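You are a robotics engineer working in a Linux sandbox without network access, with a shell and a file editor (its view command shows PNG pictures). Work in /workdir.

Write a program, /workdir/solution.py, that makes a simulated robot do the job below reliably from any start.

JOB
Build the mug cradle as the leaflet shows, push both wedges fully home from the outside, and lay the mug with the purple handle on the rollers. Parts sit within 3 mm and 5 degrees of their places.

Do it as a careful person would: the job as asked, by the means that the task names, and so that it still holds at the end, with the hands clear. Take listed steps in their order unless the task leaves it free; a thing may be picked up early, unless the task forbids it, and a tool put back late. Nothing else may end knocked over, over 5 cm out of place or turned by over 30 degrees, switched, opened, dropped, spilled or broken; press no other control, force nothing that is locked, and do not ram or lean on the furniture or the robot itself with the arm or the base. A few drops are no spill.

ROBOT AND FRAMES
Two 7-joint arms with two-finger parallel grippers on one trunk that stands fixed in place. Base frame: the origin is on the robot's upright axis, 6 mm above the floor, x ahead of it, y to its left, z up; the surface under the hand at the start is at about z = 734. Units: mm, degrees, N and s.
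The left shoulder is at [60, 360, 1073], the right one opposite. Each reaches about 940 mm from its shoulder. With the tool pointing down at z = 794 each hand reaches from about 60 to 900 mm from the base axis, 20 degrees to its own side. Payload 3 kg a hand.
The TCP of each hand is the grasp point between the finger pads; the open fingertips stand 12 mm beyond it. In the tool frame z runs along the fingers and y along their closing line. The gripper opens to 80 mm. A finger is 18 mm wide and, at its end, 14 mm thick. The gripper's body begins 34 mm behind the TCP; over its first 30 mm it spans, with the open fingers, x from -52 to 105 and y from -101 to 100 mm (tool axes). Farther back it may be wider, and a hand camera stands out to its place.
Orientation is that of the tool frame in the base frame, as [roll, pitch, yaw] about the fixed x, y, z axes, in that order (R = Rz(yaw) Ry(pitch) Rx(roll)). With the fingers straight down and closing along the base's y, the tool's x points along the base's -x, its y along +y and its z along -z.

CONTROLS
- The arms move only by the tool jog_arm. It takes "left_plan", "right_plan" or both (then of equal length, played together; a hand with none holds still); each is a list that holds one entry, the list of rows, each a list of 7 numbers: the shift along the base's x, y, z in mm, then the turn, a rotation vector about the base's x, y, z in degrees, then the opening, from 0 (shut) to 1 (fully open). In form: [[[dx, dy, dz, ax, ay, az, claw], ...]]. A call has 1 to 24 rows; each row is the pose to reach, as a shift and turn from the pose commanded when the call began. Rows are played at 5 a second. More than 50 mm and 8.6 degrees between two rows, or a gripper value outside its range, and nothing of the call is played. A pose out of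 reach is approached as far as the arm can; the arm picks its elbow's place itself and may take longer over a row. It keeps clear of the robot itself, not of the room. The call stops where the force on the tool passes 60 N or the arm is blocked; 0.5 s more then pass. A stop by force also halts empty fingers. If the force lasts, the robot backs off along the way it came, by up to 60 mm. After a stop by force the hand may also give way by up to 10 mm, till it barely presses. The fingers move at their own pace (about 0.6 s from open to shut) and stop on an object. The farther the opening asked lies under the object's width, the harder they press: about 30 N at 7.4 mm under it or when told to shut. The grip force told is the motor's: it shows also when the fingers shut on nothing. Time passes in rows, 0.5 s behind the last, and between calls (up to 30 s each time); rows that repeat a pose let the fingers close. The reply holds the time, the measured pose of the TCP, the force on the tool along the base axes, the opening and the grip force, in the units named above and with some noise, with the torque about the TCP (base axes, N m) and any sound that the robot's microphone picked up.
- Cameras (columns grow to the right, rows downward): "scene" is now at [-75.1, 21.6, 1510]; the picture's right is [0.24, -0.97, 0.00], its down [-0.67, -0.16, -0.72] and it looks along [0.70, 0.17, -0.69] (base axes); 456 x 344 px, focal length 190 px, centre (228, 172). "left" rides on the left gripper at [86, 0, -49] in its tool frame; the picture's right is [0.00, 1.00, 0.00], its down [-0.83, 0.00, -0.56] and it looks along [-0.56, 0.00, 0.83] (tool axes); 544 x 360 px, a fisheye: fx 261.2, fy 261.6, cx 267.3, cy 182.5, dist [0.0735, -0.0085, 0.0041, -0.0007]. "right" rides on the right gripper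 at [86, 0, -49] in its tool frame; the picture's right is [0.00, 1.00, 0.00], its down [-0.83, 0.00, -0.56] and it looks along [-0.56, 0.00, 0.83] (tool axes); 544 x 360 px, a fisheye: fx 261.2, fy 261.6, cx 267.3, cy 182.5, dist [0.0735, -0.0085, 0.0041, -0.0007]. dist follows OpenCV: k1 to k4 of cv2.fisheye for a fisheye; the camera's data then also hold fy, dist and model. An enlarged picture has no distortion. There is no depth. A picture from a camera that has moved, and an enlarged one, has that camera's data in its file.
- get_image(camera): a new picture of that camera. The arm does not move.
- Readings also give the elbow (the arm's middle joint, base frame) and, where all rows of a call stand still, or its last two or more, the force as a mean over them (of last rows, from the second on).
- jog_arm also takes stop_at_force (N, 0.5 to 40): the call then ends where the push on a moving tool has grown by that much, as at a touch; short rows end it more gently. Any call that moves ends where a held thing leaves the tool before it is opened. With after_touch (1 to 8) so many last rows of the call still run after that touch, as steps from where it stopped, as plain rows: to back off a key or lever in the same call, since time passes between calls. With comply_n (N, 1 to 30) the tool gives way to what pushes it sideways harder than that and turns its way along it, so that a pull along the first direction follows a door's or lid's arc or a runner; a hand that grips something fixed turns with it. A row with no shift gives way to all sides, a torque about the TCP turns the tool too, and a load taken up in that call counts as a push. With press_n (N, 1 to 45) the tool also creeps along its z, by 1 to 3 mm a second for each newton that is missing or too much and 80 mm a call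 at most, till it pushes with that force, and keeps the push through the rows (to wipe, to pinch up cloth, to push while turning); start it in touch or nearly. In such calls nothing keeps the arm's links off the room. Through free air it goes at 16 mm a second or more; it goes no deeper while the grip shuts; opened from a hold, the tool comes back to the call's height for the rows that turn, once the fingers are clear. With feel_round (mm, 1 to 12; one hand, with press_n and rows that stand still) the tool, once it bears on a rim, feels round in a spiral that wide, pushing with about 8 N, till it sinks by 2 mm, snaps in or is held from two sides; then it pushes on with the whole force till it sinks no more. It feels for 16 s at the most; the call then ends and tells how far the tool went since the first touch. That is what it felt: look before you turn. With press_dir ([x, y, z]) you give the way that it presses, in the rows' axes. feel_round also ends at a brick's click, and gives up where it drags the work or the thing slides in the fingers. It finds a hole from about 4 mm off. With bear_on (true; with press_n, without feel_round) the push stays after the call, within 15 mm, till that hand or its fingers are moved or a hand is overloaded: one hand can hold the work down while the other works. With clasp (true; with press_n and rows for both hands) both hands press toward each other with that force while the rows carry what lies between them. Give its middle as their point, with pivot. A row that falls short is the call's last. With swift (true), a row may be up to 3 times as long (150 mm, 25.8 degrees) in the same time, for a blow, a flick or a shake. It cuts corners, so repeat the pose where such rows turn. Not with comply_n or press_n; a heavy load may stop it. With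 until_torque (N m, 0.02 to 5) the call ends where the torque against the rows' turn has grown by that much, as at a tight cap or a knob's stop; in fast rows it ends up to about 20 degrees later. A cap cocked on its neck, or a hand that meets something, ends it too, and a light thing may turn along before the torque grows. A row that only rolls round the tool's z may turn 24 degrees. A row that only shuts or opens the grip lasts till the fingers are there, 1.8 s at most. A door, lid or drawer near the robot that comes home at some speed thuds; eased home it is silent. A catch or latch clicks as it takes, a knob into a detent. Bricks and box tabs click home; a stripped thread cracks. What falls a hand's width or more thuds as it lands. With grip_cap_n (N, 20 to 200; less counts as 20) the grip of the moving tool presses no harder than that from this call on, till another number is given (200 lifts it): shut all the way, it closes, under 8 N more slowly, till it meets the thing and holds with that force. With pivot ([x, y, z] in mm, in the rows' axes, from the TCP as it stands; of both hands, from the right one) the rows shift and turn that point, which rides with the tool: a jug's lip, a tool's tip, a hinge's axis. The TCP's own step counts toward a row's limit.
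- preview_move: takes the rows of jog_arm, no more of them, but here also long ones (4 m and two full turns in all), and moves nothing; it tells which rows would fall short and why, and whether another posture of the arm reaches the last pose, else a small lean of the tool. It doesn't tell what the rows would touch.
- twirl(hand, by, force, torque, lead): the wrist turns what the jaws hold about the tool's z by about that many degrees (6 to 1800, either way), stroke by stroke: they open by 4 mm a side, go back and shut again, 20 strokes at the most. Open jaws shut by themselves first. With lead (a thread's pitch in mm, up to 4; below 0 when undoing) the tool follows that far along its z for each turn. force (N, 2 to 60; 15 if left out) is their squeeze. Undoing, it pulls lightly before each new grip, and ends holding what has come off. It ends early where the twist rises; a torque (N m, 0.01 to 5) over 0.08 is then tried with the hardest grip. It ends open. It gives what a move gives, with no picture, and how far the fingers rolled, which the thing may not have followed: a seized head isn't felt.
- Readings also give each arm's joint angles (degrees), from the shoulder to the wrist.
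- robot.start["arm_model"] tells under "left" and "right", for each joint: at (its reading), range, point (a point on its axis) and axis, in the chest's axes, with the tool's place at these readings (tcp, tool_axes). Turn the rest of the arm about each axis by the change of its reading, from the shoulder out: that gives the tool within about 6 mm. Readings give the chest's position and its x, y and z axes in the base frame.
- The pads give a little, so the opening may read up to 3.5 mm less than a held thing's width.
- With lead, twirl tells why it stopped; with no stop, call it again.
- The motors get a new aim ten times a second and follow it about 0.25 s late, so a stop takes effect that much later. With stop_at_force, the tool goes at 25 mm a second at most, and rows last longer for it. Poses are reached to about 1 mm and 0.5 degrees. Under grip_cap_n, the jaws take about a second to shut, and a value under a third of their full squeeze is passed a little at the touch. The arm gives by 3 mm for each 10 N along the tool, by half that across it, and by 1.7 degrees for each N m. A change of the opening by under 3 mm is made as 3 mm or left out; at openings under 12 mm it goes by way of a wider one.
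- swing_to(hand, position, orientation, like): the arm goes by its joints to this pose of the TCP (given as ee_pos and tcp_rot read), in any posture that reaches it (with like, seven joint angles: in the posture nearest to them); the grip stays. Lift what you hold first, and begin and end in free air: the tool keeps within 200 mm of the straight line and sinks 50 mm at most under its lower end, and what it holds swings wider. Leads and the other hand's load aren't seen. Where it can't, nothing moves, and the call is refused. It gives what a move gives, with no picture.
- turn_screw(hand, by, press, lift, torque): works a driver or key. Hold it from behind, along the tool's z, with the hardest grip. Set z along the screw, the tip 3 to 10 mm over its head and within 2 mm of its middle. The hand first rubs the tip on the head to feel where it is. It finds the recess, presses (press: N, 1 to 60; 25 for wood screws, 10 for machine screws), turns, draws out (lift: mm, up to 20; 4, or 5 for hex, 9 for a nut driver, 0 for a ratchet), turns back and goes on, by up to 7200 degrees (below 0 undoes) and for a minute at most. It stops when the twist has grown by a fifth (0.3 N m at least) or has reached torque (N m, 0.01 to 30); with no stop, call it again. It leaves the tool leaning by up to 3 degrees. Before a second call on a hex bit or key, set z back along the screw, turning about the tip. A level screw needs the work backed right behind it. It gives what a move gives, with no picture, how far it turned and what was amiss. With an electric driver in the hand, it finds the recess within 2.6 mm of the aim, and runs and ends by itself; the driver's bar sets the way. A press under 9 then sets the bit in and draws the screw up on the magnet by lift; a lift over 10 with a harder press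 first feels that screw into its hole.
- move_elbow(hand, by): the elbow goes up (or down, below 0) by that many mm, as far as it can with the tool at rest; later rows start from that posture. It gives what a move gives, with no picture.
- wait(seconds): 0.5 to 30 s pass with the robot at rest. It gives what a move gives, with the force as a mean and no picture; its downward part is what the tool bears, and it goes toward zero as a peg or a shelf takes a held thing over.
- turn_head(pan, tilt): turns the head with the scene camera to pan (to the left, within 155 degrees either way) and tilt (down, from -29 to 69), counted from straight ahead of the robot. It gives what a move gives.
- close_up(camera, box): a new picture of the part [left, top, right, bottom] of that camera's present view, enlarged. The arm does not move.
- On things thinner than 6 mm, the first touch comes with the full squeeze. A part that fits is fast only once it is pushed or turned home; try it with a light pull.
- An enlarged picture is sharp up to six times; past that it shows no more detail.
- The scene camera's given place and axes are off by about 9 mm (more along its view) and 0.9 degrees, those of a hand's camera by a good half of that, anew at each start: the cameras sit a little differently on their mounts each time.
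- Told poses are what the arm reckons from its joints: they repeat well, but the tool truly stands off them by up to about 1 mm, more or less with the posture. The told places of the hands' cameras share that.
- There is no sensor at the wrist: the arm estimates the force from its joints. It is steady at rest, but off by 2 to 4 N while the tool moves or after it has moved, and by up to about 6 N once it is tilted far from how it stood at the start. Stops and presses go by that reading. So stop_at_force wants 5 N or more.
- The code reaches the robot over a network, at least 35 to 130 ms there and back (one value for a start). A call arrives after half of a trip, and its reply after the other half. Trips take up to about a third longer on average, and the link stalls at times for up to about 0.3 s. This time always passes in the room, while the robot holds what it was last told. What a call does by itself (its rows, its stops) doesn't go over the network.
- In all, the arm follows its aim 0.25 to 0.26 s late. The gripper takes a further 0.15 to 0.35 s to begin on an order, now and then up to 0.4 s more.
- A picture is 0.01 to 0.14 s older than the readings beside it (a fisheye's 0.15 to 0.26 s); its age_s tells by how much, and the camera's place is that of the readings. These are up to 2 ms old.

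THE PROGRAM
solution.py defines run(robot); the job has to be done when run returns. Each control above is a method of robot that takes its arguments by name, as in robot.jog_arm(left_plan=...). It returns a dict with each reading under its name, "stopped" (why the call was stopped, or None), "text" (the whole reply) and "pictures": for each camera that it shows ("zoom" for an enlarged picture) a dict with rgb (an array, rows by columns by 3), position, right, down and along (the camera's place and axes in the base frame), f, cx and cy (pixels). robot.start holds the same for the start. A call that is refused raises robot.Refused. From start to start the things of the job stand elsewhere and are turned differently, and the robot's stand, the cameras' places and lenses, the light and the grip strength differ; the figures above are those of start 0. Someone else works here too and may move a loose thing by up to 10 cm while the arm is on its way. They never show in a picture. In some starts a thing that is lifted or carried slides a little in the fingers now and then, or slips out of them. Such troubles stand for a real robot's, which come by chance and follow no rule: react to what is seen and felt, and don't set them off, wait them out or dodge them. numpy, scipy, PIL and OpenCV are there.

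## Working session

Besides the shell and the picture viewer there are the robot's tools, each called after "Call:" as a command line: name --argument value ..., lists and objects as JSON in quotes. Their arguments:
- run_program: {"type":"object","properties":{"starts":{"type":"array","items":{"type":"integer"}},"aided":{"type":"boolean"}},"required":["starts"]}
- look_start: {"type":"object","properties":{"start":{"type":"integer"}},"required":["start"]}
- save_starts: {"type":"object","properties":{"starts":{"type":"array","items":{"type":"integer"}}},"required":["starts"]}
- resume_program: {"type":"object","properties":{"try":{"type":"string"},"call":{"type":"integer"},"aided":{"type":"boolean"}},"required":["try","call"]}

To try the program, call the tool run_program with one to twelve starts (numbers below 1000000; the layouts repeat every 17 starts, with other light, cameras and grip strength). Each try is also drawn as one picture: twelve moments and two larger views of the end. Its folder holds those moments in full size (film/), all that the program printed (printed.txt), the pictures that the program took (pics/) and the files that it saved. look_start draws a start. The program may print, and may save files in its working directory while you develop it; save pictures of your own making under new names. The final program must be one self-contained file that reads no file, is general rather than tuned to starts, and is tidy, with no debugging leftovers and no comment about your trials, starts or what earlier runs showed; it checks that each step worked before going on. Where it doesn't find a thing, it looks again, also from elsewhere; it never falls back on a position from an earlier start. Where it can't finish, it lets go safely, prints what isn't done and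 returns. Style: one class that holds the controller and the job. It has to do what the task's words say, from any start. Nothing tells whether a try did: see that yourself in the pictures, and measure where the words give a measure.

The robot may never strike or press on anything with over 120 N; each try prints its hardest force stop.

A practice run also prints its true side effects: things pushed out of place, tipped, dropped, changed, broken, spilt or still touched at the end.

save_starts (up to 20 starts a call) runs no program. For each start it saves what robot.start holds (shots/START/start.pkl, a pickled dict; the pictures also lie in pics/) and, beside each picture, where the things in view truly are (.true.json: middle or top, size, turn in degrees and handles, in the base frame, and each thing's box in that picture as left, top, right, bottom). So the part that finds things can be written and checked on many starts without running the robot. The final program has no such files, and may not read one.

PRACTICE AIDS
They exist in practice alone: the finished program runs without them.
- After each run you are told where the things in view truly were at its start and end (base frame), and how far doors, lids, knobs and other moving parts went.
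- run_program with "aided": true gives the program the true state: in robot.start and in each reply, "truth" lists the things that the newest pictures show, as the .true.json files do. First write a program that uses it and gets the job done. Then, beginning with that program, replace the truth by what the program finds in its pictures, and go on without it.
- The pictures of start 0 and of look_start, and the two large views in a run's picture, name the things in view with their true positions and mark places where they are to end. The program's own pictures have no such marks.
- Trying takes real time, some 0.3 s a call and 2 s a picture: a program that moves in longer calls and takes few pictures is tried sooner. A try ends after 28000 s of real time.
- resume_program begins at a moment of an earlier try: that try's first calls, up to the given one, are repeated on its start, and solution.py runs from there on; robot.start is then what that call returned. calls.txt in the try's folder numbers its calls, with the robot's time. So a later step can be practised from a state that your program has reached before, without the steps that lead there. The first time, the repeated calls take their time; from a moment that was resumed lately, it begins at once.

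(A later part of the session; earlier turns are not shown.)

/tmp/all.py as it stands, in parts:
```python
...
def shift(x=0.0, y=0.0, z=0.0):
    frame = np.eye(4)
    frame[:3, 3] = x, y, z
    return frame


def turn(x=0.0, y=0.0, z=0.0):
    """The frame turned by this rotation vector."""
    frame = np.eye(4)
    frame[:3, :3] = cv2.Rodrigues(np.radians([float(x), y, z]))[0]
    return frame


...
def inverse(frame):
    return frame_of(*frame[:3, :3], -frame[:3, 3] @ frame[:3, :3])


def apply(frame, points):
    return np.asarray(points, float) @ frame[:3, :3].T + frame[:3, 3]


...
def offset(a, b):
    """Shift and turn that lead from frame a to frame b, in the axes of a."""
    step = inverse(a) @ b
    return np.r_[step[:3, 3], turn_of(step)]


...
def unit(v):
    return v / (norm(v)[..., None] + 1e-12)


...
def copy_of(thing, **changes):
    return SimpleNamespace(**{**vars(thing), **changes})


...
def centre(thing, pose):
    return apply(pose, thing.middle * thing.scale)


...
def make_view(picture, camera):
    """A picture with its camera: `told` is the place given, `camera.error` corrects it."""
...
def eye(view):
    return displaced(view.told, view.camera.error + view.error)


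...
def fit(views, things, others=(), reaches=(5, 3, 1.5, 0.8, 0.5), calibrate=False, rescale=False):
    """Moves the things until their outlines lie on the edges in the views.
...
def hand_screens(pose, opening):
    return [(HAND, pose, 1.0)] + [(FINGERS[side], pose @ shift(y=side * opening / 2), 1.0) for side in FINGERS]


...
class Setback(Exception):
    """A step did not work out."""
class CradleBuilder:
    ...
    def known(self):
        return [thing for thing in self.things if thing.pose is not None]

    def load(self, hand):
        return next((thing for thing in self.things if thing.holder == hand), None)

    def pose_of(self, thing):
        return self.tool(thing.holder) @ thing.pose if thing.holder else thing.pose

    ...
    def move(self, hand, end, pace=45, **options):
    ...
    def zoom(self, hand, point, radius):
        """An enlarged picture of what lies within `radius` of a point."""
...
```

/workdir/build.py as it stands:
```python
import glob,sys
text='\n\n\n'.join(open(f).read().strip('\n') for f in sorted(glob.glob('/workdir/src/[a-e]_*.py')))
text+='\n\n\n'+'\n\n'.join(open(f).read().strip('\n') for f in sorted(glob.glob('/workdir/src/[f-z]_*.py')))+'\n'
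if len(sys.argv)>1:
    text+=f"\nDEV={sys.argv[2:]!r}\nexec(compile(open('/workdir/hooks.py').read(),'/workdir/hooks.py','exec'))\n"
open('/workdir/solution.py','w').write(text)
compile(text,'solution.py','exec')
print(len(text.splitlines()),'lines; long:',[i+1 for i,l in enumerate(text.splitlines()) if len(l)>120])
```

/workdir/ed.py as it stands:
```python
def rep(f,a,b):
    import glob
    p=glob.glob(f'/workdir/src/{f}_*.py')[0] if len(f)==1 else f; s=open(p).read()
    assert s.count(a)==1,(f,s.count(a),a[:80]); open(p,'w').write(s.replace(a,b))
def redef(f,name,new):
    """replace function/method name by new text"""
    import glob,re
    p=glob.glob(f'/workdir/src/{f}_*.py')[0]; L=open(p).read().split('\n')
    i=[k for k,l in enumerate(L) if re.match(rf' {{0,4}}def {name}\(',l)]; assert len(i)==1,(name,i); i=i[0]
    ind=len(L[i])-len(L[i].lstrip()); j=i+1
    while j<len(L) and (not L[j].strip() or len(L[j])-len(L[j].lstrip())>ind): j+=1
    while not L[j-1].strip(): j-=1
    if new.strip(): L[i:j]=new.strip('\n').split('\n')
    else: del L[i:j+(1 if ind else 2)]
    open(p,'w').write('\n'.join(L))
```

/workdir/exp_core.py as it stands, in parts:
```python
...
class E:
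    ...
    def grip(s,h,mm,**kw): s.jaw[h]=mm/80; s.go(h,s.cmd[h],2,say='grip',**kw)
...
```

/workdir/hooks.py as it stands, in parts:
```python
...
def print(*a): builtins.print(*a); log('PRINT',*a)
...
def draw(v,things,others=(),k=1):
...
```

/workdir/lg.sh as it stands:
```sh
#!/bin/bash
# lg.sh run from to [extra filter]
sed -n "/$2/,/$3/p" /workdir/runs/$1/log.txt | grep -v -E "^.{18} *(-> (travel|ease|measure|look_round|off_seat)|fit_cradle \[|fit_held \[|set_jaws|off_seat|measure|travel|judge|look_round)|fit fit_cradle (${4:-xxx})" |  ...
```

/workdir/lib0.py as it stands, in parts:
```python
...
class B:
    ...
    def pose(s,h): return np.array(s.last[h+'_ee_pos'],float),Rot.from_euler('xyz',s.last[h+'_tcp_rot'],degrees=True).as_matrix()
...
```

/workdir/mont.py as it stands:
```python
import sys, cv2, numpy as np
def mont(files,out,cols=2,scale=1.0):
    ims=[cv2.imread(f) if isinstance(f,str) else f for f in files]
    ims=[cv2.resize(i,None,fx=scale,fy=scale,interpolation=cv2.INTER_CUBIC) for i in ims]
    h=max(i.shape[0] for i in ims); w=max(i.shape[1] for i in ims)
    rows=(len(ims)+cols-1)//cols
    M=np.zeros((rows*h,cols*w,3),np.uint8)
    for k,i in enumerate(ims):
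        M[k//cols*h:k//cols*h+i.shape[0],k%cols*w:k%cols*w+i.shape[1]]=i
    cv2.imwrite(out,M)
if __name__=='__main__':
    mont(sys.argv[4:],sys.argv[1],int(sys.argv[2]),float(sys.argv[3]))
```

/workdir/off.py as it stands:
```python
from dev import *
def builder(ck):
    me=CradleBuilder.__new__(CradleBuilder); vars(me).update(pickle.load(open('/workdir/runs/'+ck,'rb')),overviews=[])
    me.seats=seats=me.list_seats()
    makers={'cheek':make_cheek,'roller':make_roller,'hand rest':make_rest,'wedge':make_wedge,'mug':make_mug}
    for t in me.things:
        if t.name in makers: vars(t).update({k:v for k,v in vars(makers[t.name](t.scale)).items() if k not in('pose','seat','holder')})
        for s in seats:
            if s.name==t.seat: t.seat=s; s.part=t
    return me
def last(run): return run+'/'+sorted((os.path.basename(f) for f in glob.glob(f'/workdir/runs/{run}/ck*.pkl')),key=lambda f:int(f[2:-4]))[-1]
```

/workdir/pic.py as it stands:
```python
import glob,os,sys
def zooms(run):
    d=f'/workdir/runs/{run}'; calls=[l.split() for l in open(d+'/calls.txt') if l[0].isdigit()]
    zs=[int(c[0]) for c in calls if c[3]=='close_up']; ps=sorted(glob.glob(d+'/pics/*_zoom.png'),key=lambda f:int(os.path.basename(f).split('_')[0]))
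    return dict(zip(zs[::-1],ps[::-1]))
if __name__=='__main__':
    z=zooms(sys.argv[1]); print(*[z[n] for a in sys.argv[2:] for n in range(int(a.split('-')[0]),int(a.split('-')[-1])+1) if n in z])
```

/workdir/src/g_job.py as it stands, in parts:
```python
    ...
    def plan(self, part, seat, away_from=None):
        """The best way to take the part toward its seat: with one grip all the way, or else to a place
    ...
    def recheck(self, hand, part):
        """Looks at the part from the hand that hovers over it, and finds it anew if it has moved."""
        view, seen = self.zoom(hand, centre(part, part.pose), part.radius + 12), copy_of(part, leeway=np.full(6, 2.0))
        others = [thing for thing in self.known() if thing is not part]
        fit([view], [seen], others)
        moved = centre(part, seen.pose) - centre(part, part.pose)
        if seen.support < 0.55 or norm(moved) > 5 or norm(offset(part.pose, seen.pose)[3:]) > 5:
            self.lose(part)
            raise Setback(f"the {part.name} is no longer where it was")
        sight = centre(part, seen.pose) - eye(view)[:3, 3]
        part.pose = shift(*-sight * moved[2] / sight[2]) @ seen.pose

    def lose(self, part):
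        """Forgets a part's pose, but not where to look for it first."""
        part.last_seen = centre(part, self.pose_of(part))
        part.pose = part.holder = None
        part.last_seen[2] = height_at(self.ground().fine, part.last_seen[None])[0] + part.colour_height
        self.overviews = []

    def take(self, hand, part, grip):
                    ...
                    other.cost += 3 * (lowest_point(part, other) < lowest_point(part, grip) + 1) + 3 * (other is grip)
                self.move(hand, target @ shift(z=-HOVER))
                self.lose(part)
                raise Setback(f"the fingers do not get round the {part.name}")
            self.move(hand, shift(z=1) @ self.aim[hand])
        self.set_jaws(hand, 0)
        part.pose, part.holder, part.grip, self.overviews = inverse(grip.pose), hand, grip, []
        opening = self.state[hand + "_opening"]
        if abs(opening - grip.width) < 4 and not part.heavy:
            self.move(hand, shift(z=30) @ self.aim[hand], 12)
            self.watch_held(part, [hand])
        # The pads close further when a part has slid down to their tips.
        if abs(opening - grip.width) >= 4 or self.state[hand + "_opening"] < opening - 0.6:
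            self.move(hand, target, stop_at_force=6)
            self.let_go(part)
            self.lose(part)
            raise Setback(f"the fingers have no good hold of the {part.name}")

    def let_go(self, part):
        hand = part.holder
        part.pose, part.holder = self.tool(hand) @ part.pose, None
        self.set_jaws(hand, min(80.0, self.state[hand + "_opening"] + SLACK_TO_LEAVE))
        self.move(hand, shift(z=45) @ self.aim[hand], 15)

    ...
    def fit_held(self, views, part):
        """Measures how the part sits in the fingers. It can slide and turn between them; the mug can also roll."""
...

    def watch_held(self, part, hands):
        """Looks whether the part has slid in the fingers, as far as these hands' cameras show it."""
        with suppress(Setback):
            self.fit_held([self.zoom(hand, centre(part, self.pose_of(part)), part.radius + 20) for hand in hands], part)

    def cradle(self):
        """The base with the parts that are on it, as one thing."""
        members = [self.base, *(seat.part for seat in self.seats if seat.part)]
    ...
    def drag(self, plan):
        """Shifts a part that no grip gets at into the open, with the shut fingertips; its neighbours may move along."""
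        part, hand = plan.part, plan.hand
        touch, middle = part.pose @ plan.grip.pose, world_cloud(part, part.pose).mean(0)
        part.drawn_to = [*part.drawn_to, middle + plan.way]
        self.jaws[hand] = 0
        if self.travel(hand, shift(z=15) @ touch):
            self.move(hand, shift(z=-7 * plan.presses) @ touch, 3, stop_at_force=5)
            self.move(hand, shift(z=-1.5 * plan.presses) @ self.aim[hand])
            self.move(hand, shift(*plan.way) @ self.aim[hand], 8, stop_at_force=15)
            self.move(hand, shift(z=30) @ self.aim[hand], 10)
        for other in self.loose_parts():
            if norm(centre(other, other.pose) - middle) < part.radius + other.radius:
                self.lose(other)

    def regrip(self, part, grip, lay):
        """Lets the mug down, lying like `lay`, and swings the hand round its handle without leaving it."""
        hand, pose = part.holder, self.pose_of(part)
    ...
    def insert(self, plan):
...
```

```bash
cd /workdir && W=200 ./lg.sh 044_start352 "^ 396.*plan mug" "^ 402.*PRINT" | grep -E "play|recheck"; W=200 ./lg.sh 044_start352 "^ 453.*plan mug" "^ 474" "base|cheek|roller|wedge|hand"| grep -E "play left|recheck|held|carry"; grep -m1 "fit find_base" runs/044_start352/log.txt | cut -c20-; python3 - <<'E'
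from off import *
me=builder(last('044_start352')); mug=[t for t in me.things if t.name=='mug'][0]
for i in (171,184,192): g=mug.grips[i]; print(i,g.pose[:3].round(2).tolist(),g.cost)
E
grep -h -E "insert plan" -A0 runs/04[2-4]*/log.txt | grep -E ",(1[2-9][0-9]|20[0-9]),.*z\[-?0.0" | awk '{print $5,$6}' | grep -v -E "right,(13|12)" | sort | uniq -c | sort -k2 | cut -c1-50 | paste - - - | head -20; python3 mont.py /tmp/m.jpg 3 0.7 $(python3 pic.py 044_start352 397-400 454-472) | head -3
```

```text
397 play left 18 [0.02, -0.04, 0.09] [-0.21, 0.14, -0.08] F [0.9, 0.4, 1.7] open 26.9 j [ 83 45 -65]
397 recheck left mug
398 fit recheck mug <[680.1 291.1 759.7] x-145 z[0.01, 0.0, 1.0]> sup 0.92/173 |err [ 1.2 -0.3 1.1] yaw 35.0 tilt 0 d [-1. 0.6 -0.7 -0. -0.5 -0.1] 
399 play left 2 [-0.42, 0.24, -0.33] [0.1, -0.25, 0.12] F [-0.6, -1.3, 2.5] open 26.9 j [ 82 49 -64]
400 play left 2 [-0.81, 0.41, 0.17] [0.05, 0.33, 0.1] F [0.2, -0.4, 4.0] open 26.9 j [ 78 53 -61]
401 play left 3 [-0.57, 0.29, 0.12] [0.03, 0.23, 0.07] F [-0.3, -0.5, 4.3] open 0.0 j [ 78 53 -61]
454 play left 19 [0.27, -0.11, 0.11] [-0.15, -0.01, 0.16] F [0.4, 1.0, 3.4] open 26.5 j [ 83 45 -65]
454 recheck left mug
455 fit recheck mug <[680.5 291.2 759.8] x-145 z[0.01, 0.0, 1.0]> sup 0.85/176 |err [ 0.7 -1.1 1.3] yaw 35.0 tilt 0 d [ 0.1 0.7 -0.6 -0.1 -0.7 -0.2] 
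456 play left 2 [0.04, 0.34, -0.42] [0.12, -0.13, -0.15] F [-1.5, -2.1, 3.6] open 26.5 j [ 80 49 -63]
457 play left 2 [-0.26, -0.61, 0.01] [0.12, -0.13, -0.15] F [0.4, 0.2, 2.6] open 26.5 j [ 77 54 -61]
458 play left 3 [-0.18, 0.08, 0.1] [0.08, -0.09, -0.11] F [0.9, -2.0, 5.0] open 12.2 j [ 77 54 -61]
460 play left 19 [2.74, -0.26, 11.03] [-0.24, -0.4, 0.23] F [-0.1, -0.1, 20.7] open 12.2 j [-1 44 1]
460 watch_held mug [left]
461 held 1 err [ 1.1 -0.5 -1. ] yaw 40.0 tilt 70 d [-24.9 -3.4 25.2 -0.6 18.4 2.8] from grip [-24.9 -3.4 25.2 -0.6 18.4 2.8]
467 carry mug <[606.9 293.9 828. ] x162 z[0.86, -0.41, 0.32]>
468 play left 3 [-0.06, -0.26, 0.02] [0.0, 0.12, 0.23] F [-2.0, -0.1, -3.0] open 12.2 j [-1 42 1]
469 play left 14 [0.37, 0.09, -0.18] [0.28, 0.09, -0.11] F [-0.8, 0.0, -2.1] open 12.2 j [ 8 41 4]
470 play left 19 [18.38, -8.33, 78.79] [17.46, 36.44, 0.14] F [-3.2, 1.1, 3.0] open 12.2 j [ 1 20 6]
470 watch_held mug [left]
471 held 1 err [-2.5 1.2 -6. ] yaw -23.0 tilt 67 d [ 23.5 -0.2 -35.8 -0.9 -23.3 -0.5] from grip [-14. -3.1 -16.3 -1. -4.9 2.5]
472 play left 2 [0.6, -0.7, -1.05] [-0.34, -0.5, -0.08] F [-2.6, -2.1, -3.0] open 12.2 j [ 1 19 6]
473 play left 3 [0.42, -0.49, -0.74] [-0.24, -0.35, -0.05] F [-2.2, 1.0, 0.3] open 20.1 j [ 1 19 6]
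474 play left 5 [-0.31, -0.54, -0.32] [-0.17, -0.25, -0.04] F [-0.2, 0.2, -0.3] open 20.1 j [ 0 14 7]
    fit find_base base <[794.8  94.7 778.7] x7 z[-0.0, 0.0, 1.0]> sup 0.86/1397 |err [-0.2 -0.3  1.5] yaw -83.0 tilt 0 d [-0.3  0.2  0.2  0.  -0.   0.1] k 0.961
171 [[0.71, 0.0, -0.71, 73.22], [0.0, -1.0, 0.0, 0.0], [-0.71, 0.0, -0.71, 42.94]] 1.5
184 [[-0.81, -0.14, -0.57, 72.61], [-0.11, 0.99, -0.08, -0.13], [0.57, 0.0, -0.82, 41.91]] 2.2438271604938276
192 [[-0.55, -0.28, -0.79, 73.4], [-0.16, 0.96, -0.23, -0.04], [0.82, -0.0, -0.57, 43.16]] 2.1049382716049383
      1 plan(left,137,cost 9.1,place	      1 plan(left,171,cost 6.3,place	      1 plan(left,171,cost 6.4,place
      1 plan(left,171,cost 6.8,place	      1 plan(left,171,cost 7.8,place	      1 plan(left,171,cost 8.2,place
      1 plan(left,173,cost 6.1,place	      1 plan(left,186,cost 0.2,place	      1 plan(left,186,cost 0.8,place
      1 plan(left,195,cost 0.5,place	      1 plan(left,196,cost 0.5,place	      1 plan(left,196,cost 0.9,place
      1 plan(right,142,cost 0.4,place	      1 plan(right,142,cost 0.6,place	      1 plan(right,142,cost 1.6,place
      3 plan(right,142,cost 1.8,place	      1 plan(right,142,cost 2.7,place	      1 plan(right,168,cost 3.6,place
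      1 plan(right,168,cost 3.7,place	      1 plan(right,168,cost 3.8,place	      2 plan(right,168,cost 3.9,place
      1 plan(right,168,cost 4.1,place	      2 plan(right,180,cost 4.1,place	      1 plan(right,180,cost 4.2,place
      1 plan(right,184,cost 1.3,place	      1 plan(right,184,cost 1.4,place	      1 plan(right,184,cost 3.3,place
      3 plan(right,186,cost 0.2,place	      1 plan(right,186,cost 0.3,place	      1 plan(right,186,cost 0.7,place
      1 plan(right,192,cost 5.4,place	      1 plan(right,196,cost 0.3,place	      2 plan(right,196,cost 0.6,place
      4 plan(right,196,cost 0.7,place	      2 plan(right,196,cost 0.9,place	      1 plan(right,196,cost 1.2,place
      1 plan(right,196,cost 1.6,place	      1 plan(right,196,cost 2.7,place	      1 plan(right,208,cost 9.1,place
```

View /tmp/m.jpg

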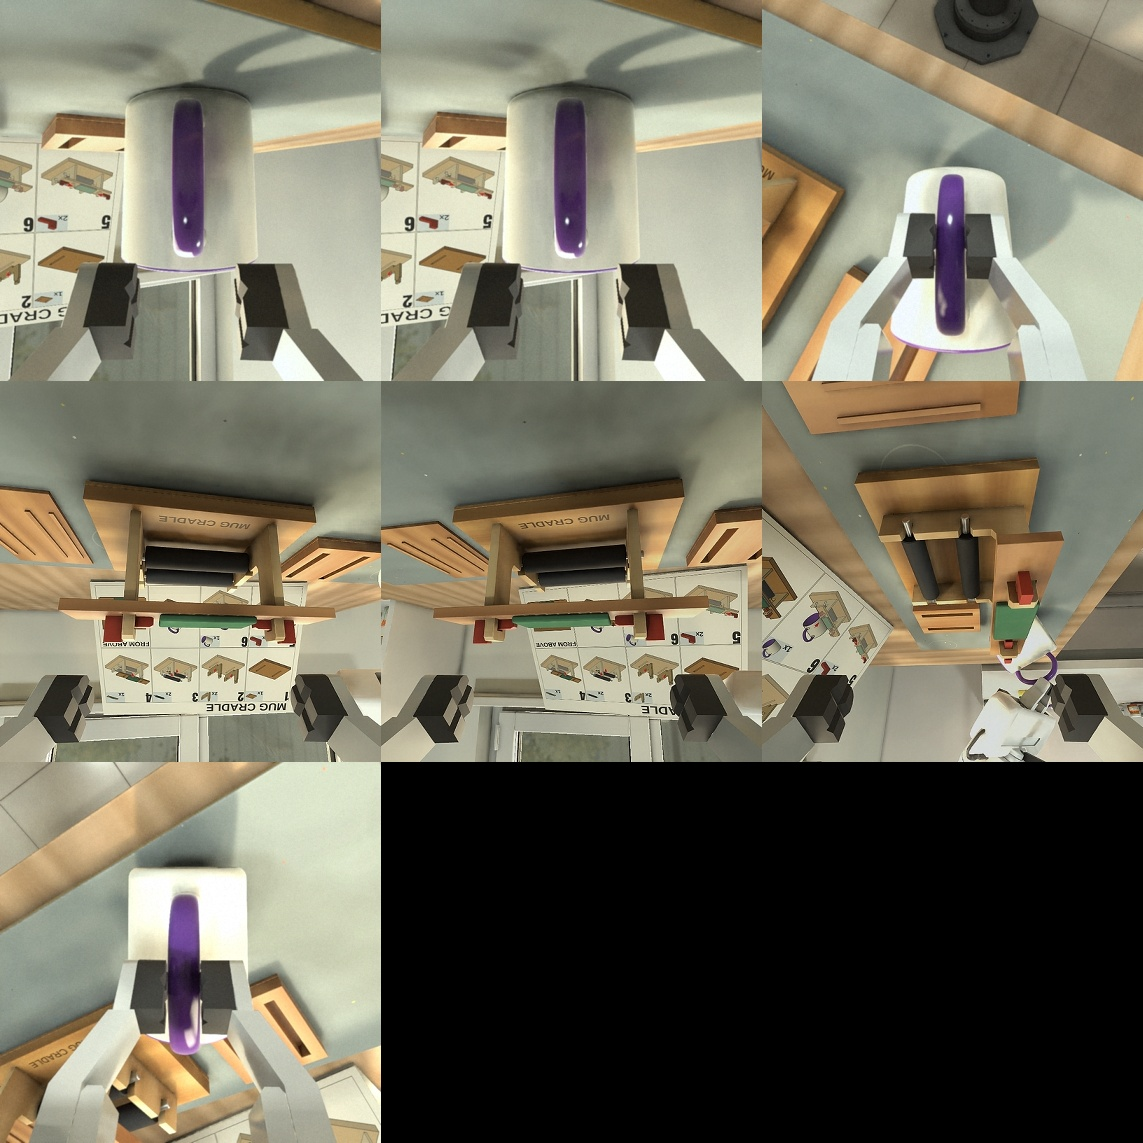

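```bash
cd /workdir && sed -n 399,406p runs/044_start352/calls.txt | cut -c1-200; cat > solution.py <<'E'
def run(robot):
    s=robot.start
    print(s['text'][:900])
    robot.close_up(camera='left',box=[150,130,390,360])
    for i in range(2):
        r=robot.wait(seconds=1); print(r['left_opening'],r['left_grip_force'],r['left_ee_pos'])
    robot.close_up(camera='left',box=[150,130,390,360])
    robot.close_up(camera='scene',box=[150,110,260,220])
E
```

```text
399 637.2 s jog_arm
400 639.1 s jog_arm
401 640.7 s jog_arm
402 641.6 s jog_arm
403 643.1 s jog_arm
404 647.9 s jog_arm
405 647.9 s close_up
406 652.2 s jog_arm
```

Call:
resume_program --try "044_start352" --call 401 --aided true

```text
start 352: the program ran to its end; ended at 644 s after 5 calls; force stops 0; side effects: cr mug is still touched; picture: runs/045_start352/film.png
truly, at the start (base frame, mm): cradle cheek middle [786.0, 311.0, 821.0], turned -83.0 degrees; rubber roller middle [917.0, -147.0, 770.0], turned -171.0 degrees; locking wedge middle [613.0, 294.0, 769.0], turned 76.0 degrees; cradle cheek middle [793.0, 255.0, 821.0], turned -83.0 degrees; rubber roller middle [841.0, -110.0, 774.0], turned 7.0 degrees; locking wedge middle [638.0, -135.0, 769.0], turned 99.0 degrees; hand rest middle [660.0, 78.0, 766.0], turned -81.0 degrees; blank mug with a purple handle middle [690.0, 419.0, 804.0], turned 176.0 degrees; roller rest middle [838.0, -80.0, 762.0], turned -83.0 degrees; cradle parts board middle [759.0, 91.0, 753.0], turned -83.0 degrees; cradle base middle [795.0, 95.0, 768.0], turned -83.0 degrees; slotted block middle [803.0, 285.0, 767.0], turned -83.0 degrees
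truly, at the end (base frame, mm): cradle cheek middle [785.0, 154.0, 823.0], turned -83.0 degrees; rubber roller middle [780.0, 94.0, 795.0], turned 97.0 degrees; locking wedge middle [733.0, 147.0, 873.0], turned 97.0 degrees; cradle cheek middle [800.0, 35.0, 823.0], turned -83.0 degrees; rubber roller middle [833.0, 100.0, 795.0], turned 97.0 degrees; locking wedge middle [747.0, 29.0, 873.0], turned -83.0 degrees; hand rest middle [740.0, 88.0, 862.0], turned -83.0 degrees; blank mug with a purple handle middle [663.0, 281.0, 804.0], turned 35.0 degrees; slotted block middle [803.0, 284.0, 767.0], turned -83.0 degrees; cradle parts board middle [759.0, 91.0, 753.0], turned -83.0 degrees; cradle base middle [795.0, 95.0, 768.0], turned -83.0 degrees; roller rest middle [838.0, -81.0, 762.0], turned -83.0 degrees
clock: 640.7
left_ee_pos: [603.3, 238.0, 804.2]
left_tcp_rot: [179.4, 44.2, -145.2]
left_ft_force: [-0.3, -0.5, 4.3]
left_mean force: [-0.13, -0.4, 4.2]
left_ft_torque: [-0.04, 0.27, -0.03]
left_opening: 0.0
left_grip_force: 20.9
left_joint angles: [78.3, 53.7, -61.0, 134.6, -36.6, -4.7, 109.9]
left_elbow: [187.0, 102.1, 1228.1]
right_ee_pos: [420.1, -499.9, 1040.2]
right_tcp_rot: [179.8, 0.3, -150.0]
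right_ft_force: [0.8, 0.0, -1.5]
right_mean force: [0.78, -0.04, -1.55]
right_ft_torque: [0.01, 0.07, 0.12]
right_opening: 79.6
right_grip_force: 0.0
right_joint angles: [-17.3, -26.4, -3.9, 150.2, -1.7, 56.1, -49.9]
right_elbow: [-6.1, -345.2, 1393.1]
left joints allow a turn about the tool's z of: [350.0, -100.0]
chest position: [-0.0, 0.2, 1072.9]
chest axes: [[1.0, 0.0, 0.0], [0.0, 1.0, 0.0], [0.0, 0.0, 1.0]]
head pan, tilt: [6.2, 42.8]
0.0 20.9 [603.3, 238.0, 804.2]
0.0 20.7 [603.3, 238.0, 804.2]
```

```bash
cd /workdir && python3 build.py dev; python3 mont.py /tmp/m.jpg 2 1 $(ls runs/045_start352/pics/*zoom*.png | tail -2); python3 - <<'E'
from off import *
me=builder(last('044_start352')); mug=[t for t in me.things if t.name=='mug'][0]
P=shift(680.1,291.1,760.3)@turn(z=-145)
print((P@mug.grips[171].pose)[:3,3], apply(inverse(P),[603.3,238,804.2]))
E
```

```text
1854 lines; long: []
[620.12 249.1  803.24] [93.37 -0.55 43.9 ]
```

View /tmp/m.jpg

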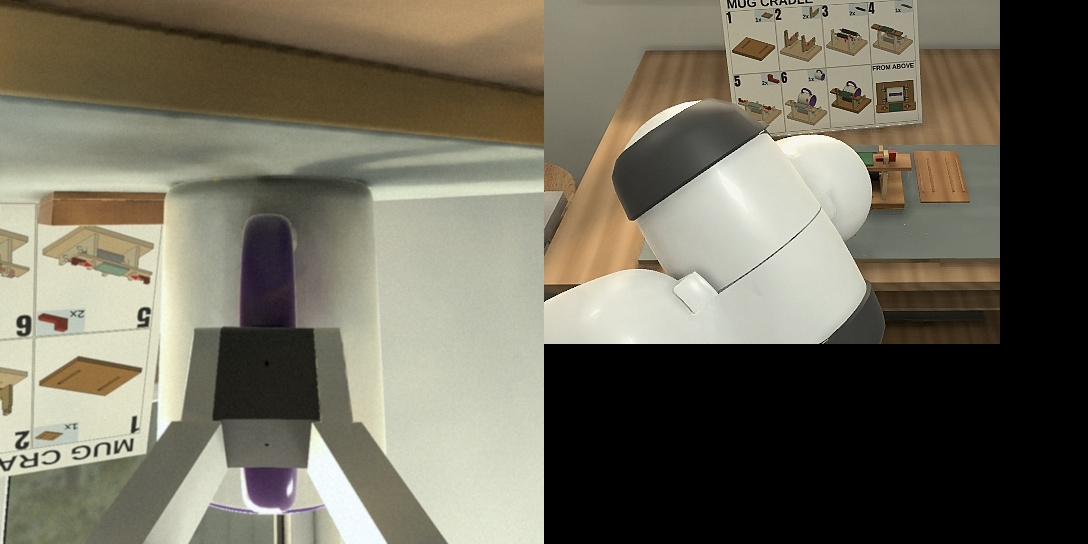

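```bash
cd /workdir && python3 - <<'E'
from ed import *
rep('g','''        sight = centre(part, seen.pose) - eye(view)[:3, 3]
        part.pose = shift(*-sight * moved[2] / sight[2]) @ seen.pose
''','''        # One picture tells the distance poorly; seen from above, the part's known height tells it better.
        sight = unit(centre(part, seen.pose) - eye(view)[:3, 3])
        part.pose = shift(*-sight * moved[2] * sight[2] / max(sight[2] ** 2, 0.3)) @ seen.pose
''')
rep('g','''        if abs(opening - grip.width) < 4 and not part.heavy:
            self.move(hand, shift(z=30) @ self.aim[hand], 12)
            self.watch_held(part, [hand])
        # The pads close further when a part has slid down to their tips.
        if abs(opening - grip.width) >= 4 or self.state[hand + "_opening"] < opening - 0.6:
            self.move(hand, target, stop_at_force=6)
            self.let_go(part)
            self.lose(part)
            raise Setback(f"the fingers have no good hold of the {part.name}")
''','''        if abs(opening - grip.width) < 4:
            if not part.heavy:
                self.move(hand, shift(z=30) @ self.aim[hand], 12)
                self.watch_held(part, [hand])
            # The pads close further when a part has slid down to their tips.
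            if self.state[hand + "_opening"] > opening - 0.65:
                return
            self.move(hand, target, stop_at_force=6)
        self.let_go(part)
        self.lose(part)
        raise Setback(f"the fingers have no good hold of the {part.name}")
''')
rep('g','''                self.lose(other)

    def regrip''','''                self.lose(other)
        part.last_seen += plan.way

    def regrip''')
E
cat > /tmp/h1.py <<'E'
import sys; sys.path.insert(0,'/workdir')
from off import *
import json,subprocess
from PIL import Image
def view(me,run,n,hand):
    pic=subprocess.check_output(['python3','pic.py',run,f'{n}-{n}']).decode().split()[0]
    j=json.load(open(pic[:-3]+'json')); j['rgb']=np.array(Image.open(pic))[:,:,:3]
    v=make_view(j,me.cameras[hand]); return v,v.told@inverse(me.cameras[hand].mount)
me=builder('043_start345/ck185.pkl'); part=[t for t in me.things if t.name=='hand rest'][0]
(a,ta),(b,tb)=view(me,'043_start345',204,'left'),view(me,'043_start345',205,'right')
for v in(a,b): v.tools={'left':ta,'right':tb}; v.screens=hand_screens(ta,39)+hand_screens(tb,80)
part.grip=part.grips[14]; part.pose=inverse(part.grip.pose); part.holder='left'
others=[t for t in me.known() if t is not part]
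ims=[draw(v,[part],1) for v in(a,b)]
closing=np.abs(part.pose[1,:3])
for vs in([a],[b],[a,b]):
    h=copy_of(part,leeway=np.r_[5-4.5*closing,1+9*closing]); fit(vs,[h],others,(2,1.2,1.2,.6)); print(h.support,h.evidence,offset(part.pose,h.pose))
print(me.cameras['left'].error,part.scale)
mont([draw(v,[h],1) for v in(a,b)],'/tmp/m.jpg',2)
E
python3 /tmp/h1.py; grep -h -c "held FAILED" runs/04[1-4]*/log.txt | tr '\n' ' '; grep -h "fit fit_cradle hand rest" runs/04[2-4]*/log.txt | grep -o "sup 0.[0-9]" | sort | uniq -c
```

```text
0.41379310344827586 84 [-0.15  0.78 -0.25 -0.46 -0.16 -1.26]
0.5428571428571428 57 [ 0.01 -0.79  0.44 -0.02 -0.1  -0.88]
0.4342105263157895 132 [-0.03 -0.37 -0.3  -0.4  -0.47 -1.21]
[-1.14  1.38  2.58  0.22  0.48 -0.02] 0.9660229912508265
0 0 0 0 0 0 0 0 0 0 0 0 0 0 0 0 0 0 6 0 0 0 0 0 0 0 0 0 0 0      48 sup 0.8
    314 sup 0.9
```

View /tmp/m.jpg

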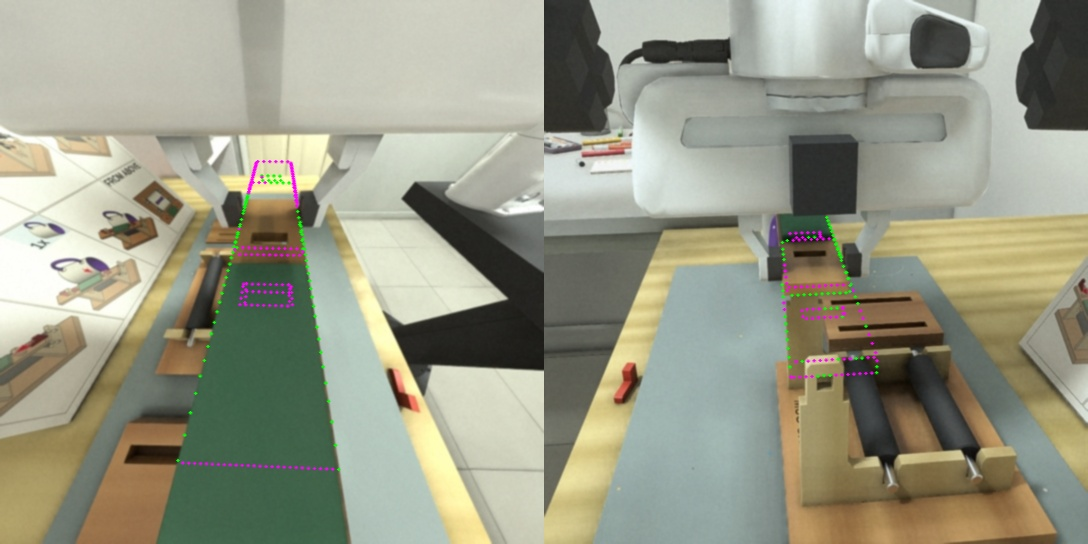

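```bash
cd /workdir && grep -c "held FAILED.* 1$" runs/03[3-9]*/log.txt | grep -v ":0"; python3 - <<'E'
from ed import *
rep('g','''            if not part.heavy:
                self.move(hand, shift(z=30) @ self.aim[hand], 12)
                self.watch_held(part, [hand])
            # The pads close further when a part has slid down to their tips.
            if self.state[hand + "_opening"] > opening - 0.65:
                return
''','''            if part.heavy:
                return
            self.move(hand, shift(z=30) @ self.aim[hand], 12)
            # The pads close further when a part has slid down to their tips.
            if self.watch_held(part, [hand]) and self.state[hand + "_opening"] > opening - 0.65:
                return
''')
redef('g','watch_held','''    def watch_held(self, part, hands):
        """Looks with these hands' cameras whether the part has slid in the fingers; tells whether they show it."""
        with suppress(Setback):
            self.fit_held([self.zoom(hand, centre(part, self.pose_of(part)), part.radius + 20) for hand in hands], part)
            return True
        return False
''')
E
python3 build.py dev; python3 lint.py;  W=180 ./lg.sh 043_start348 "mount hand rest" "xxxx" "base|cheek|roller|wedge|hand" | grep -E "mount [a-z]|(down|insert|drag|over) plan\(|PRINT|search|regrip|set_aside|held FAIL" | grep -v "> plan"| cut -c1-150 | head -50
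```

```text
1860 lines; long: []
UNDEF side top
UNDEF a top
unused: ['__init__']
188 mount hand rest
194 PRINT hand rest: the hand rest has slipped out of the fingers
210 search 0.76 hand rest <[624.4 -27. 745.8] x1 z[-0.01, 0.0, 1.0]> sup 0.87/377 |err [ 0.3 -0. -1. ] yaw -89.0 tilt 0 cpu 5
217 insert plan(left,50,cost 4.1,place <[624.4 -27. 745.7] x1 z[-0.01, 0.0, 1.0]>)
238 mount right wedge
245 insert plan(right,4,cost 1.3,place <[ 719.6 -312.4 745.4] x-168 z[0.01, 0.01, 1.0]>)
272 mount left wedge
279 lay_down plan(left,51,cost 6.1,place <[ 586.1 -144.1 745.3] x-121 z[-0.0, 0.0, 1.0]>)
283 PRINT left wedge: the wedge has slipped out of the fingers
300 search 0.34 wedge <[636.6 33.9 744. ] x-141 z[-0.07, 0.11, 0.99]> sup 0.35/57 |err [-7.1 1.8 4.3] yaw 38.0 tilt 90 cpu 11
310 search 0.91 wedge <[636.3 42.1 751.3] x-142 z[0.62, -0.78, 0.01]> sup 0.97/363 |err [-0.3 0.8 1.4] yaw 38.0 tilt 90 cpu 2
310 drag plan(left,843,cost 4.9,place <[590.3 88. 749.4] x-142 z[0.62, -0.78, 0.01]>)
323 search 0.92 wedge <[637. 42.4 750.6] x-142 z[0.62, -0.78, 0.01]> sup 1.00/366 |err [0.5 1.1 0.7] yaw 38.0 tilt 90 cpu 2
323 drag plan(left,1626,cost 6.3,place <[612.3 17.6 749.4] x-142 z[0.62, -0.78, 0.01]>)
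335 search 0.55 wedge <[615.2 21.4 751.8] x-142 z[0.62, -0.78, 0.01]> sup 0.63/216 |err [3.7 3.1 2. ] yaw 38.0 tilt 90 cpu 11
344 search 0.91 wedge <[612.2 18.5 750.6] x-142 z[0.62, -0.78, 0.01]> sup 0.97/359 |err [0.6 0.2 0.7] yaw 38.0 tilt 90 cpu 2
344 drag plan(right,886,cost 5.1,place <[612.2 -16.5 749.4] x-142 z[0.62, -0.78, 0.01]>)
358 search 0.53 wedge <[615.4 -10. 750.5] x-141 z[0.62, -0.78, 0.01]> sup 0.59/212 |err [2.9 2.7 0.6] yaw 39.0 tilt 90 cpu 10
368 search 0.88 wedge <[612.2 -12.6 750.4] x-141 z[0.63, -0.78, -0.01]> sup 0.99/360 |err [-0.2 0.1 0.3] yaw 39.0 tilt 90 cpu 2
368 drag plan(left,2450,cost 5.3,place <[612.2 -47.6 749.6] x-141 z[0.63, -0.78, -0.01]>)
385 search 0.46 wedge <[617.6 -40.1 751. ] x-141 z[0.62, -0.78, 0.0]> sup 0.50/182 |err [5.1 3.6 1. ] yaw 39.0 tilt 90 cpu 10
395 search 0.88 wedge <[613.1 -43.6 750.4] x-141 z[0.63, -0.78, -0.01]> sup 0.99/358 |err [0.6 0.1 0.3] yaw 39.0 tilt 90 cpu 2
395 drag plan(left,1622,cost 5.5,place <[613.1 -78.6 749.6] x-141 z[0.63, -0.78, -0.01]>)
410 search 0.46 wedge <[618.8 -69.5 749.7] x-141 z[0.62, -0.78, 0.03]> sup 0.50/183 |err [ 5.3 3.2 -0. ] yaw 39.0 tilt 90 cpu 10
420 search 0.90 wedge <[613.7 -73. 750.4] x-141 z[0.63, -0.78, -0.01]> sup 1.00/362 |err [ 0.2 -0.3 0.3] yaw 39.0 tilt 90 cpu 2
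420 drag plan(right,886,cost 5.5,place <[ 613.7 -108. 749.6] x-141 z[0.63, -0.78, -0.01]>)
432 search 0.47 wedge <[ 618.1 -100.3 749.7] x-140 z[0.64, -0.77, 0.03]> sup 0.51/186 |err [4.8 3.5 0.1] yaw 40.0 tilt 90 cpu 10
441 search 0.89 wedge <[ 613.3 -103.9 750. ] x-140 z[0.64, -0.77, -0.0]> sup 1.00/364 |err [ 0.1 -0.1 0. ] yaw 40.0 tilt 90 cpu 2
441 drag plan(right,1759,cost 5.6,place <[ 613.3 -138.9 749.5] x-140 z[0.64, -0.77, -0.0]>)
453 search 0.44 wedge <[ 637.9 -140.1 750.2] x41 z[-0.65, 0.76, 0.0]> sup 0.49/171 |err [18. 15.1 0.1] yaw 40.0 tilt 90 cpu 10
462 search 0.91 wedge <[ 614.1 -133.4 749.6] x-140 z[0.65, -0.76, 0.0]> sup 0.99/360 |err [-0.1 -0.6 -0.3] yaw 40.0 tilt 90 cpu 2
462 drag plan(right,4265,cost 3.8,place <[ 614.1 -198.4 749.5] x-140 z[0.65, -0.76, 0.0]>)
474 search 0.07 wedge <[ 640.2 -133. 768.7] x-132 z[-0.99, 0.12, -0.03]> sup 0.14/37 |err [10.8 66. 23.4] yaw 40.0 tilt 90 cpu 10
483 search 0.91 wedge <[ 616.4 -186.7 749.9] x-140 z[0.65, -0.76, 0.01]> sup 1.00/359 |err [ 0.3 0.1 -0. ] yaw 40.0 tilt 90 cpu 2
483 drag plan(right,4311,cost 3.0,place <[ 591.7 -211.4 749.4] x-140 z[0.65, -0.76, 0.01]>)
494 search 0.92 wedge <[ 599.1 -204.7 749.4] x-139 z[0.65, -0.76, 0.01]> sup 0.99/372 |err [ 1. -0.9 -0.5] yaw 41.0 tilt 90 cpu 10
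502 lay_down plan(right,43,cost 9.4,place <[645.7 214.6 745.4] x-61 z[0.09, 0.05, 0.99]>)
519 search 0.87 wedge <[646.7 215.5 746. ] x-61 z[0.0, 0.0, 1.0]> sup 0.97/341 |err [ 0.2 0.1 -0.7] yaw 119.0 tilt 0 cpu 2
526 insert plan(left,4,cost 0.0,place <[646.7 215.5 745.3] x-61 z[0.0, 0.0, 1.0]>)
553 mount mug
559 lay_down plan(left,88,cost 8.5,place <[ 642. -199.9 745.4] x149 z[-0.0, 0.0, 1.0]>)
574 search 0.75 mug <[ 643.2 -201.5 745.8] x152 z[0.0, 0.0, 1.0]> sup 0.92/437 |err [-0.3 -0.1 0.1] yaw -29.0 tilt 0 cpu 7
580 insert plan(right,168,cost 3.9,place <[ 643.2 -201.5 745.5] x152 z[0.0, 0.0, 1.0]>)
612 PRINT The cradle is built and the mug lies on it.
```

```bash
cd /workdir && python3 - <<'E'
from ed import *
rep('g','''        self.let_go(part)
        self.lose(part)
        raise Setback(f"the fingers have no good''','''        grip.cost += 1
        self.let_go(part)
        self.lose(part)
        raise Setback(f"the fingers have no good''')
E
python3 build.py dev; python3 lint.py; for d in runs/0[012]*; do rm -rf $d/pics; done; df -h . | tail -1
```

```text
1861 lines; long: []
UNDEF side top
UNDEF a top
unused: ['__init__']
/dev/vda        252G   18G   64G  22% /
```

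Call:
run_program --starts '[353,352,348,345,370,369]' --aided true

```text
start 353: the program ran to its end; ended at 629 s after 412 calls; force stops 0; side effects: none; picture: runs/046_start353/film.png
truly, at the start (base frame, mm): cradle cheek middle [824.0, 359.0, 819.0], turned -85.0 degrees; rubber roller middle [866.0, -21.0, 769.0], turned 5.0 degrees; locking wedge middle [617.0, 181.0, 758.0], turned 47.0 degrees; cradle cheek middle [830.0, 300.0, 819.0], turned -85.0 degrees; rubber roller middle [871.0, -79.0, 769.0], turned 5.0 degrees; locking wedge middle [664.0, -39.0, 764.0], turned -171.0 degrees; hand rest middle [698.0, 121.0, 761.0], turned -83.0 degrees; blank mug with a purple handle middle [782.0, 504.0, 801.0], turned -133.0 degrees; roller rest middle [869.0, -49.0, 756.0], turned -85.0 degrees; slotted block middle [842.0, 331.0, 761.0], turned -85.0 degrees
truly, at the end (base frame, mm): cradle cheek middle [821.0, 196.0, 821.0], turned -85.0 degrees; rubber roller middle [870.0, 138.0, 791.0], turned 96.0 degrees; locking wedge middle [767.0, 190.0, 874.0], turned 95.0 degrees; cradle cheek middle [834.0, 70.0, 821.0], turned -85.0 degrees; rubber roller middle [815.0, 132.0, 791.0], turned 96.0 degrees; locking wedge middle [779.0, 66.0, 874.0], turned -85.0 degrees; hand rest middle [772.0, 128.0, 862.0], turned -84.0 degrees; blank mug with a purple handle middle [843.0, 135.0, 856.0], turned -165.0 degrees
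front roller: the roller has slipped out of the fingers
The cradle is built and the mug lies on it.
clock 628.9 calls 412 real 661 MB 278

start 352: the program ran to its end; ended at 765 s after 457 calls; force stops 0; side effects: none; picture: runs/046_start352/film.png
truly, at the start (base frame, mm): cradle cheek middle [786.0, 311.0, 821.0], turned -83.0 degrees; rubber roller middle [917.0, -147.0, 770.0], turned -171.0 degrees; locking wedge middle [613.0, 294.0, 769.0], turned 76.0 degrees; cradle cheek middle [793.0, 255.0, 821.0], turned -83.0 degrees; rubber roller middle [841.0, -110.0, 774.0], turned 7.0 degrees; locking wedge middle [638.0, -135.0, 769.0], turned 99.0 degrees; hand rest middle [660.0, 78.0, 766.0], turned -81.0 degrees; blank mug with a purple handle middle [690.0, 419.0, 804.0], turned 176.0 degrees; roller rest middle [838.0, -80.0, 762.0], turned -83.0 degrees; cradle parts board middle [759.0, 91.0, 753.0], turned -83.0 degrees; cradle base middle [795.0, 95.0, 768.0], turned -83.0 degrees; slotted block middle [803.0, 285.0, 767.0], turned -83.0 degrees
truly, at the end (base frame, mm): cradle cheek middle [786.0, 154.0, 823.0], turned -83.0 degrees; rubber roller middle [781.0, 94.0, 795.0], turned -83.0 degrees; locking wedge middle [734.0, 147.0, 873.0], turned 97.0 degrees; cradle cheek middle [800.0, 35.0, 823.0], turned -83.0 degrees; rubber roller middle [833.0, 100.0, 795.0], turned 97.0 degrees; locking wedge middle [748.0, 28.0, 873.0], turned -83.0 degrees; hand rest middle [740.0, 88.0, 862.0], turned -83.0 degrees; blank mug with a purple handle middle [807.0, 96.0, 857.0], turned -50.0 degrees
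mug: the mug has slipped out of the fingers
The cradle is built and the mug lies on it.
clock 765.0 calls 457 real 785 MB 279

start 348: the program ran to its end; ended at 904 s after 463 calls; force stops 0; side effects: none; picture: runs/046_start348/film.png
truly, at the start (base frame, mm): cradle cheek middle [773.0, 188.0, 812.0], turned -91.0 degrees; rubber roller middle [774.0, -181.0, 762.0], turned -1.0 degrees; locking wedge middle [646.0, 122.0, 757.0], turned 31.0 degrees; cradle cheek middle [772.0, 129.0, 812.0], turned -91.0 degrees; rubber roller middle [774.0, -241.0, 762.0], turned -1.0 degrees; locking wedge middle [714.0, -313.0, 757.0], turned 12.0 degrees; hand rest middle [623.0, -29.0, 754.0], turned -89.0 degrees; blank mug with a purple handle middle [848.0, 310.0, 794.0], turned 24.0 degrees; roller rest middle [774.0, -211.0, 750.0], turned -91.0 degrees; slotted block middle [788.0, 158.0, 754.0], turned -91.0 degrees; cradle parts board middle [721.0, -30.0, 740.0], turned -91.0 degrees; cradle base middle [755.0, -31.0, 756.0], turned -91.0 degrees
truly, at the end (base frame, mm): cradle cheek middle [754.0, 33.0, 814.0], turned -91.0 degrees; rubber roller middle [795.0, -31.0, 784.0], turned 89.0 degrees; locking wedge middle [697.0, 33.0, 867.0], turned 89.0 degrees; cradle cheek middle [752.0, -94.0, 814.0], turned -91.0 degrees; rubber roller middle [740.0, -30.0, 784.0], turned 89.0 degrees; locking wedge middle [696.0, -93.0, 867.0], turned -91.0 degrees; hand rest middle [697.0, -30.0, 855.0], turned -91.0 degrees; blank mug with a purple handle middle [768.0, -31.0, 850.0], turned -81.0 degrees
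right cheek: the cheek has slipped out of the fingers
right cheek: the left hand was stopped on its way
mug: the mug has slipped out of the fingers
The cradle is built and the mug lies on it.
clock 903.6 calls 463 real 1142 MB 583

start 345: the program ran to its end; ended at 682 s after 420 calls; force stops 0; side effects: none; picture: runs/046_start345/film.png
truly, at the start (base frame, mm): cradle cheek middle [763.0, 202.0, 811.0], turned -89.0 degrees; rubber roller middle [771.0, -158.0, 764.0], turned 1.0 degrees; locking wedge middle [534.0, 97.0, 747.0], turned 80.0 degrees; cradle cheek middle [764.0, 146.0, 811.0], turned -89.0 degrees; rubber roller middle [772.0, -214.0, 764.0], turned 1.0 degrees; locking wedge middle [662.0, -222.0, 759.0], turned -3.0 degrees; hand rest middle [612.0, -12.0, 756.0], turned -87.0 degrees; blank mug with a purple handle middle [692.0, 341.0, 794.0], turned 71.0 degrees; roller rest middle [772.0, -186.0, 752.0], turned -89.0 degrees; slotted block middle [777.0, 174.0, 756.0], turned -89.0 degrees; cradle parts board middle [712.0, -11.0, 743.0], turned -89.0 degrees; cradle base middle [748.0, -11.0, 758.0], turned -89.0 degrees
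truly, at the end (base frame, mm): cradle cheek middle [746.0, 50.0, 813.0], turned -89.0 degrees; rubber roller middle [787.0, -10.0, 784.0], turned 90.0 degrees; locking wedge middle [693.0, 49.0, 863.0], turned 91.0 degrees; cradle cheek middle [747.0, -71.0, 813.0], turned -89.0 degrees; rubber roller middle [734.0, -11.0, 784.0], turned 91.0 degrees; locking wedge middle [694.0, -72.0, 863.0], turned -89.0 degrees; hand rest middle [693.0, -11.0, 852.0], turned -89.0 degrees; blank mug with a purple handle middle [760.0, -10.0, 846.0], turned -2.0 degrees
hand rest: the hand rest has slipped out of the fingers
left wedge: the wedge has slipped out of the fingers
The cradle is built and the mug lies on it.
clock 681.9 calls 420 real 682 MB 383

start 370: the program ran to its end; ended at 606 s after 393 calls; force stops 0; side effects: none; picture: runs/046_start370/film.png
truly, at the start (base frame, mm): cradle cheek middle [824.0, 359.0, 819.0], turned -85.0 degrees; rubber roller middle [866.0, -21.0, 769.0], turned 5.0 degrees; locking wedge middle [617.0, 182.0, 758.0], turned 50.0 degrees; cradle cheek middle [830.0, 300.0, 819.0], turned -85.0 degrees; rubber roller middle [871.0, -79.0, 769.0], turned 5.0 degrees; locking wedge middle [664.0, -39.0, 764.0], turned -171.0 degrees; hand rest middle [698.0, 121.0, 761.0], turned -83.0 degrees; blank mug with a purple handle middle [782.0, 504.0, 801.0], turned -133.0 degrees
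truly, at the end (base frame, mm): cradle cheek middle [822.0, 196.0, 821.0], turned -85.0 degrees; rubber roller middle [871.0, 137.0, 791.0], turned 96.0 degrees; locking wedge middle [767.0, 191.0, 874.0], turned 95.0 degrees; cradle cheek middle [834.0, 70.0, 821.0], turned -85.0 degrees; rubber roller middle [816.0, 132.0, 791.0], turned 96.0 degrees; locking wedge middle [779.0, 65.0, 874.0], turned -85.0 degrees; hand rest middle [773.0, 128.0, 862.0], turned -85.0 degrees; blank mug with a purple handle middle [843.0, 135.0, 856.0], turned -178.0 degrees
The cradle is built and the mug lies on it.
clock 605.6 calls 393 real 647 MB 278

start 369: the program ran to its end; ended at 656 s after 406 calls; force stops 0; side effects: none; picture: runs/046_start369/film.png
truly, at the start (base frame, mm): cradle cheek middle [786.0, 311.0, 821.0], turned -83.0 degrees; rubber roller middle [917.0, -147.0, 770.0], turned -171.0 degrees; locking wedge middle [613.0, 294.0, 769.0], turned 76.0 degrees; cradle cheek middle [793.0, 255.0, 821.0], turned -83.0 degrees; rubber roller middle [841.0, -110.0, 774.0], turned 7.0 degrees; locking wedge middle [638.0, -135.0, 769.0], turned 99.0 degrees; hand rest middle [660.0, 78.0, 766.0], turned -81.0 degrees; blank mug with a purple handle middle [690.0, 419.0, 804.0], turned 176.0 degrees; slotted block middle [803.0, 285.0, 767.0], turned -83.0 degrees; roller rest middle [838.0, -80.0, 762.0], turned -83.0 degrees; cradle parts board middle [759.0, 91.0, 753.0], turned -83.0 degrees; cradle base middle [795.0, 95.0, 768.0], turned -83.0 degrees
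truly, at the end (base frame, mm): cradle cheek middle [786.0, 155.0, 823.0], turned -83.0 degrees; rubber roller middle [781.0, 93.0, 795.0], turned -83.0 degrees; locking wedge middle [734.0, 148.0, 873.0], turned 97.0 degrees; cradle cheek middle [801.0, 35.0, 823.0], turned -83.0 degrees; rubber roller middle [833.0, 100.0, 795.0], turned 97.0 degrees; locking wedge middle [748.0, 29.0, 873.0], turned -83.0 degrees; hand rest middle [741.0, 88.0, 862.0], turned -83.0 degrees; blank mug with a purple handle middle [807.0, 97.0, 857.0], turned -1.0 degrees
mug: the mug is no longer where it was
The cradle is built and the mug lies on it.
clock 655.5 calls 406 real 678 MB 277
```

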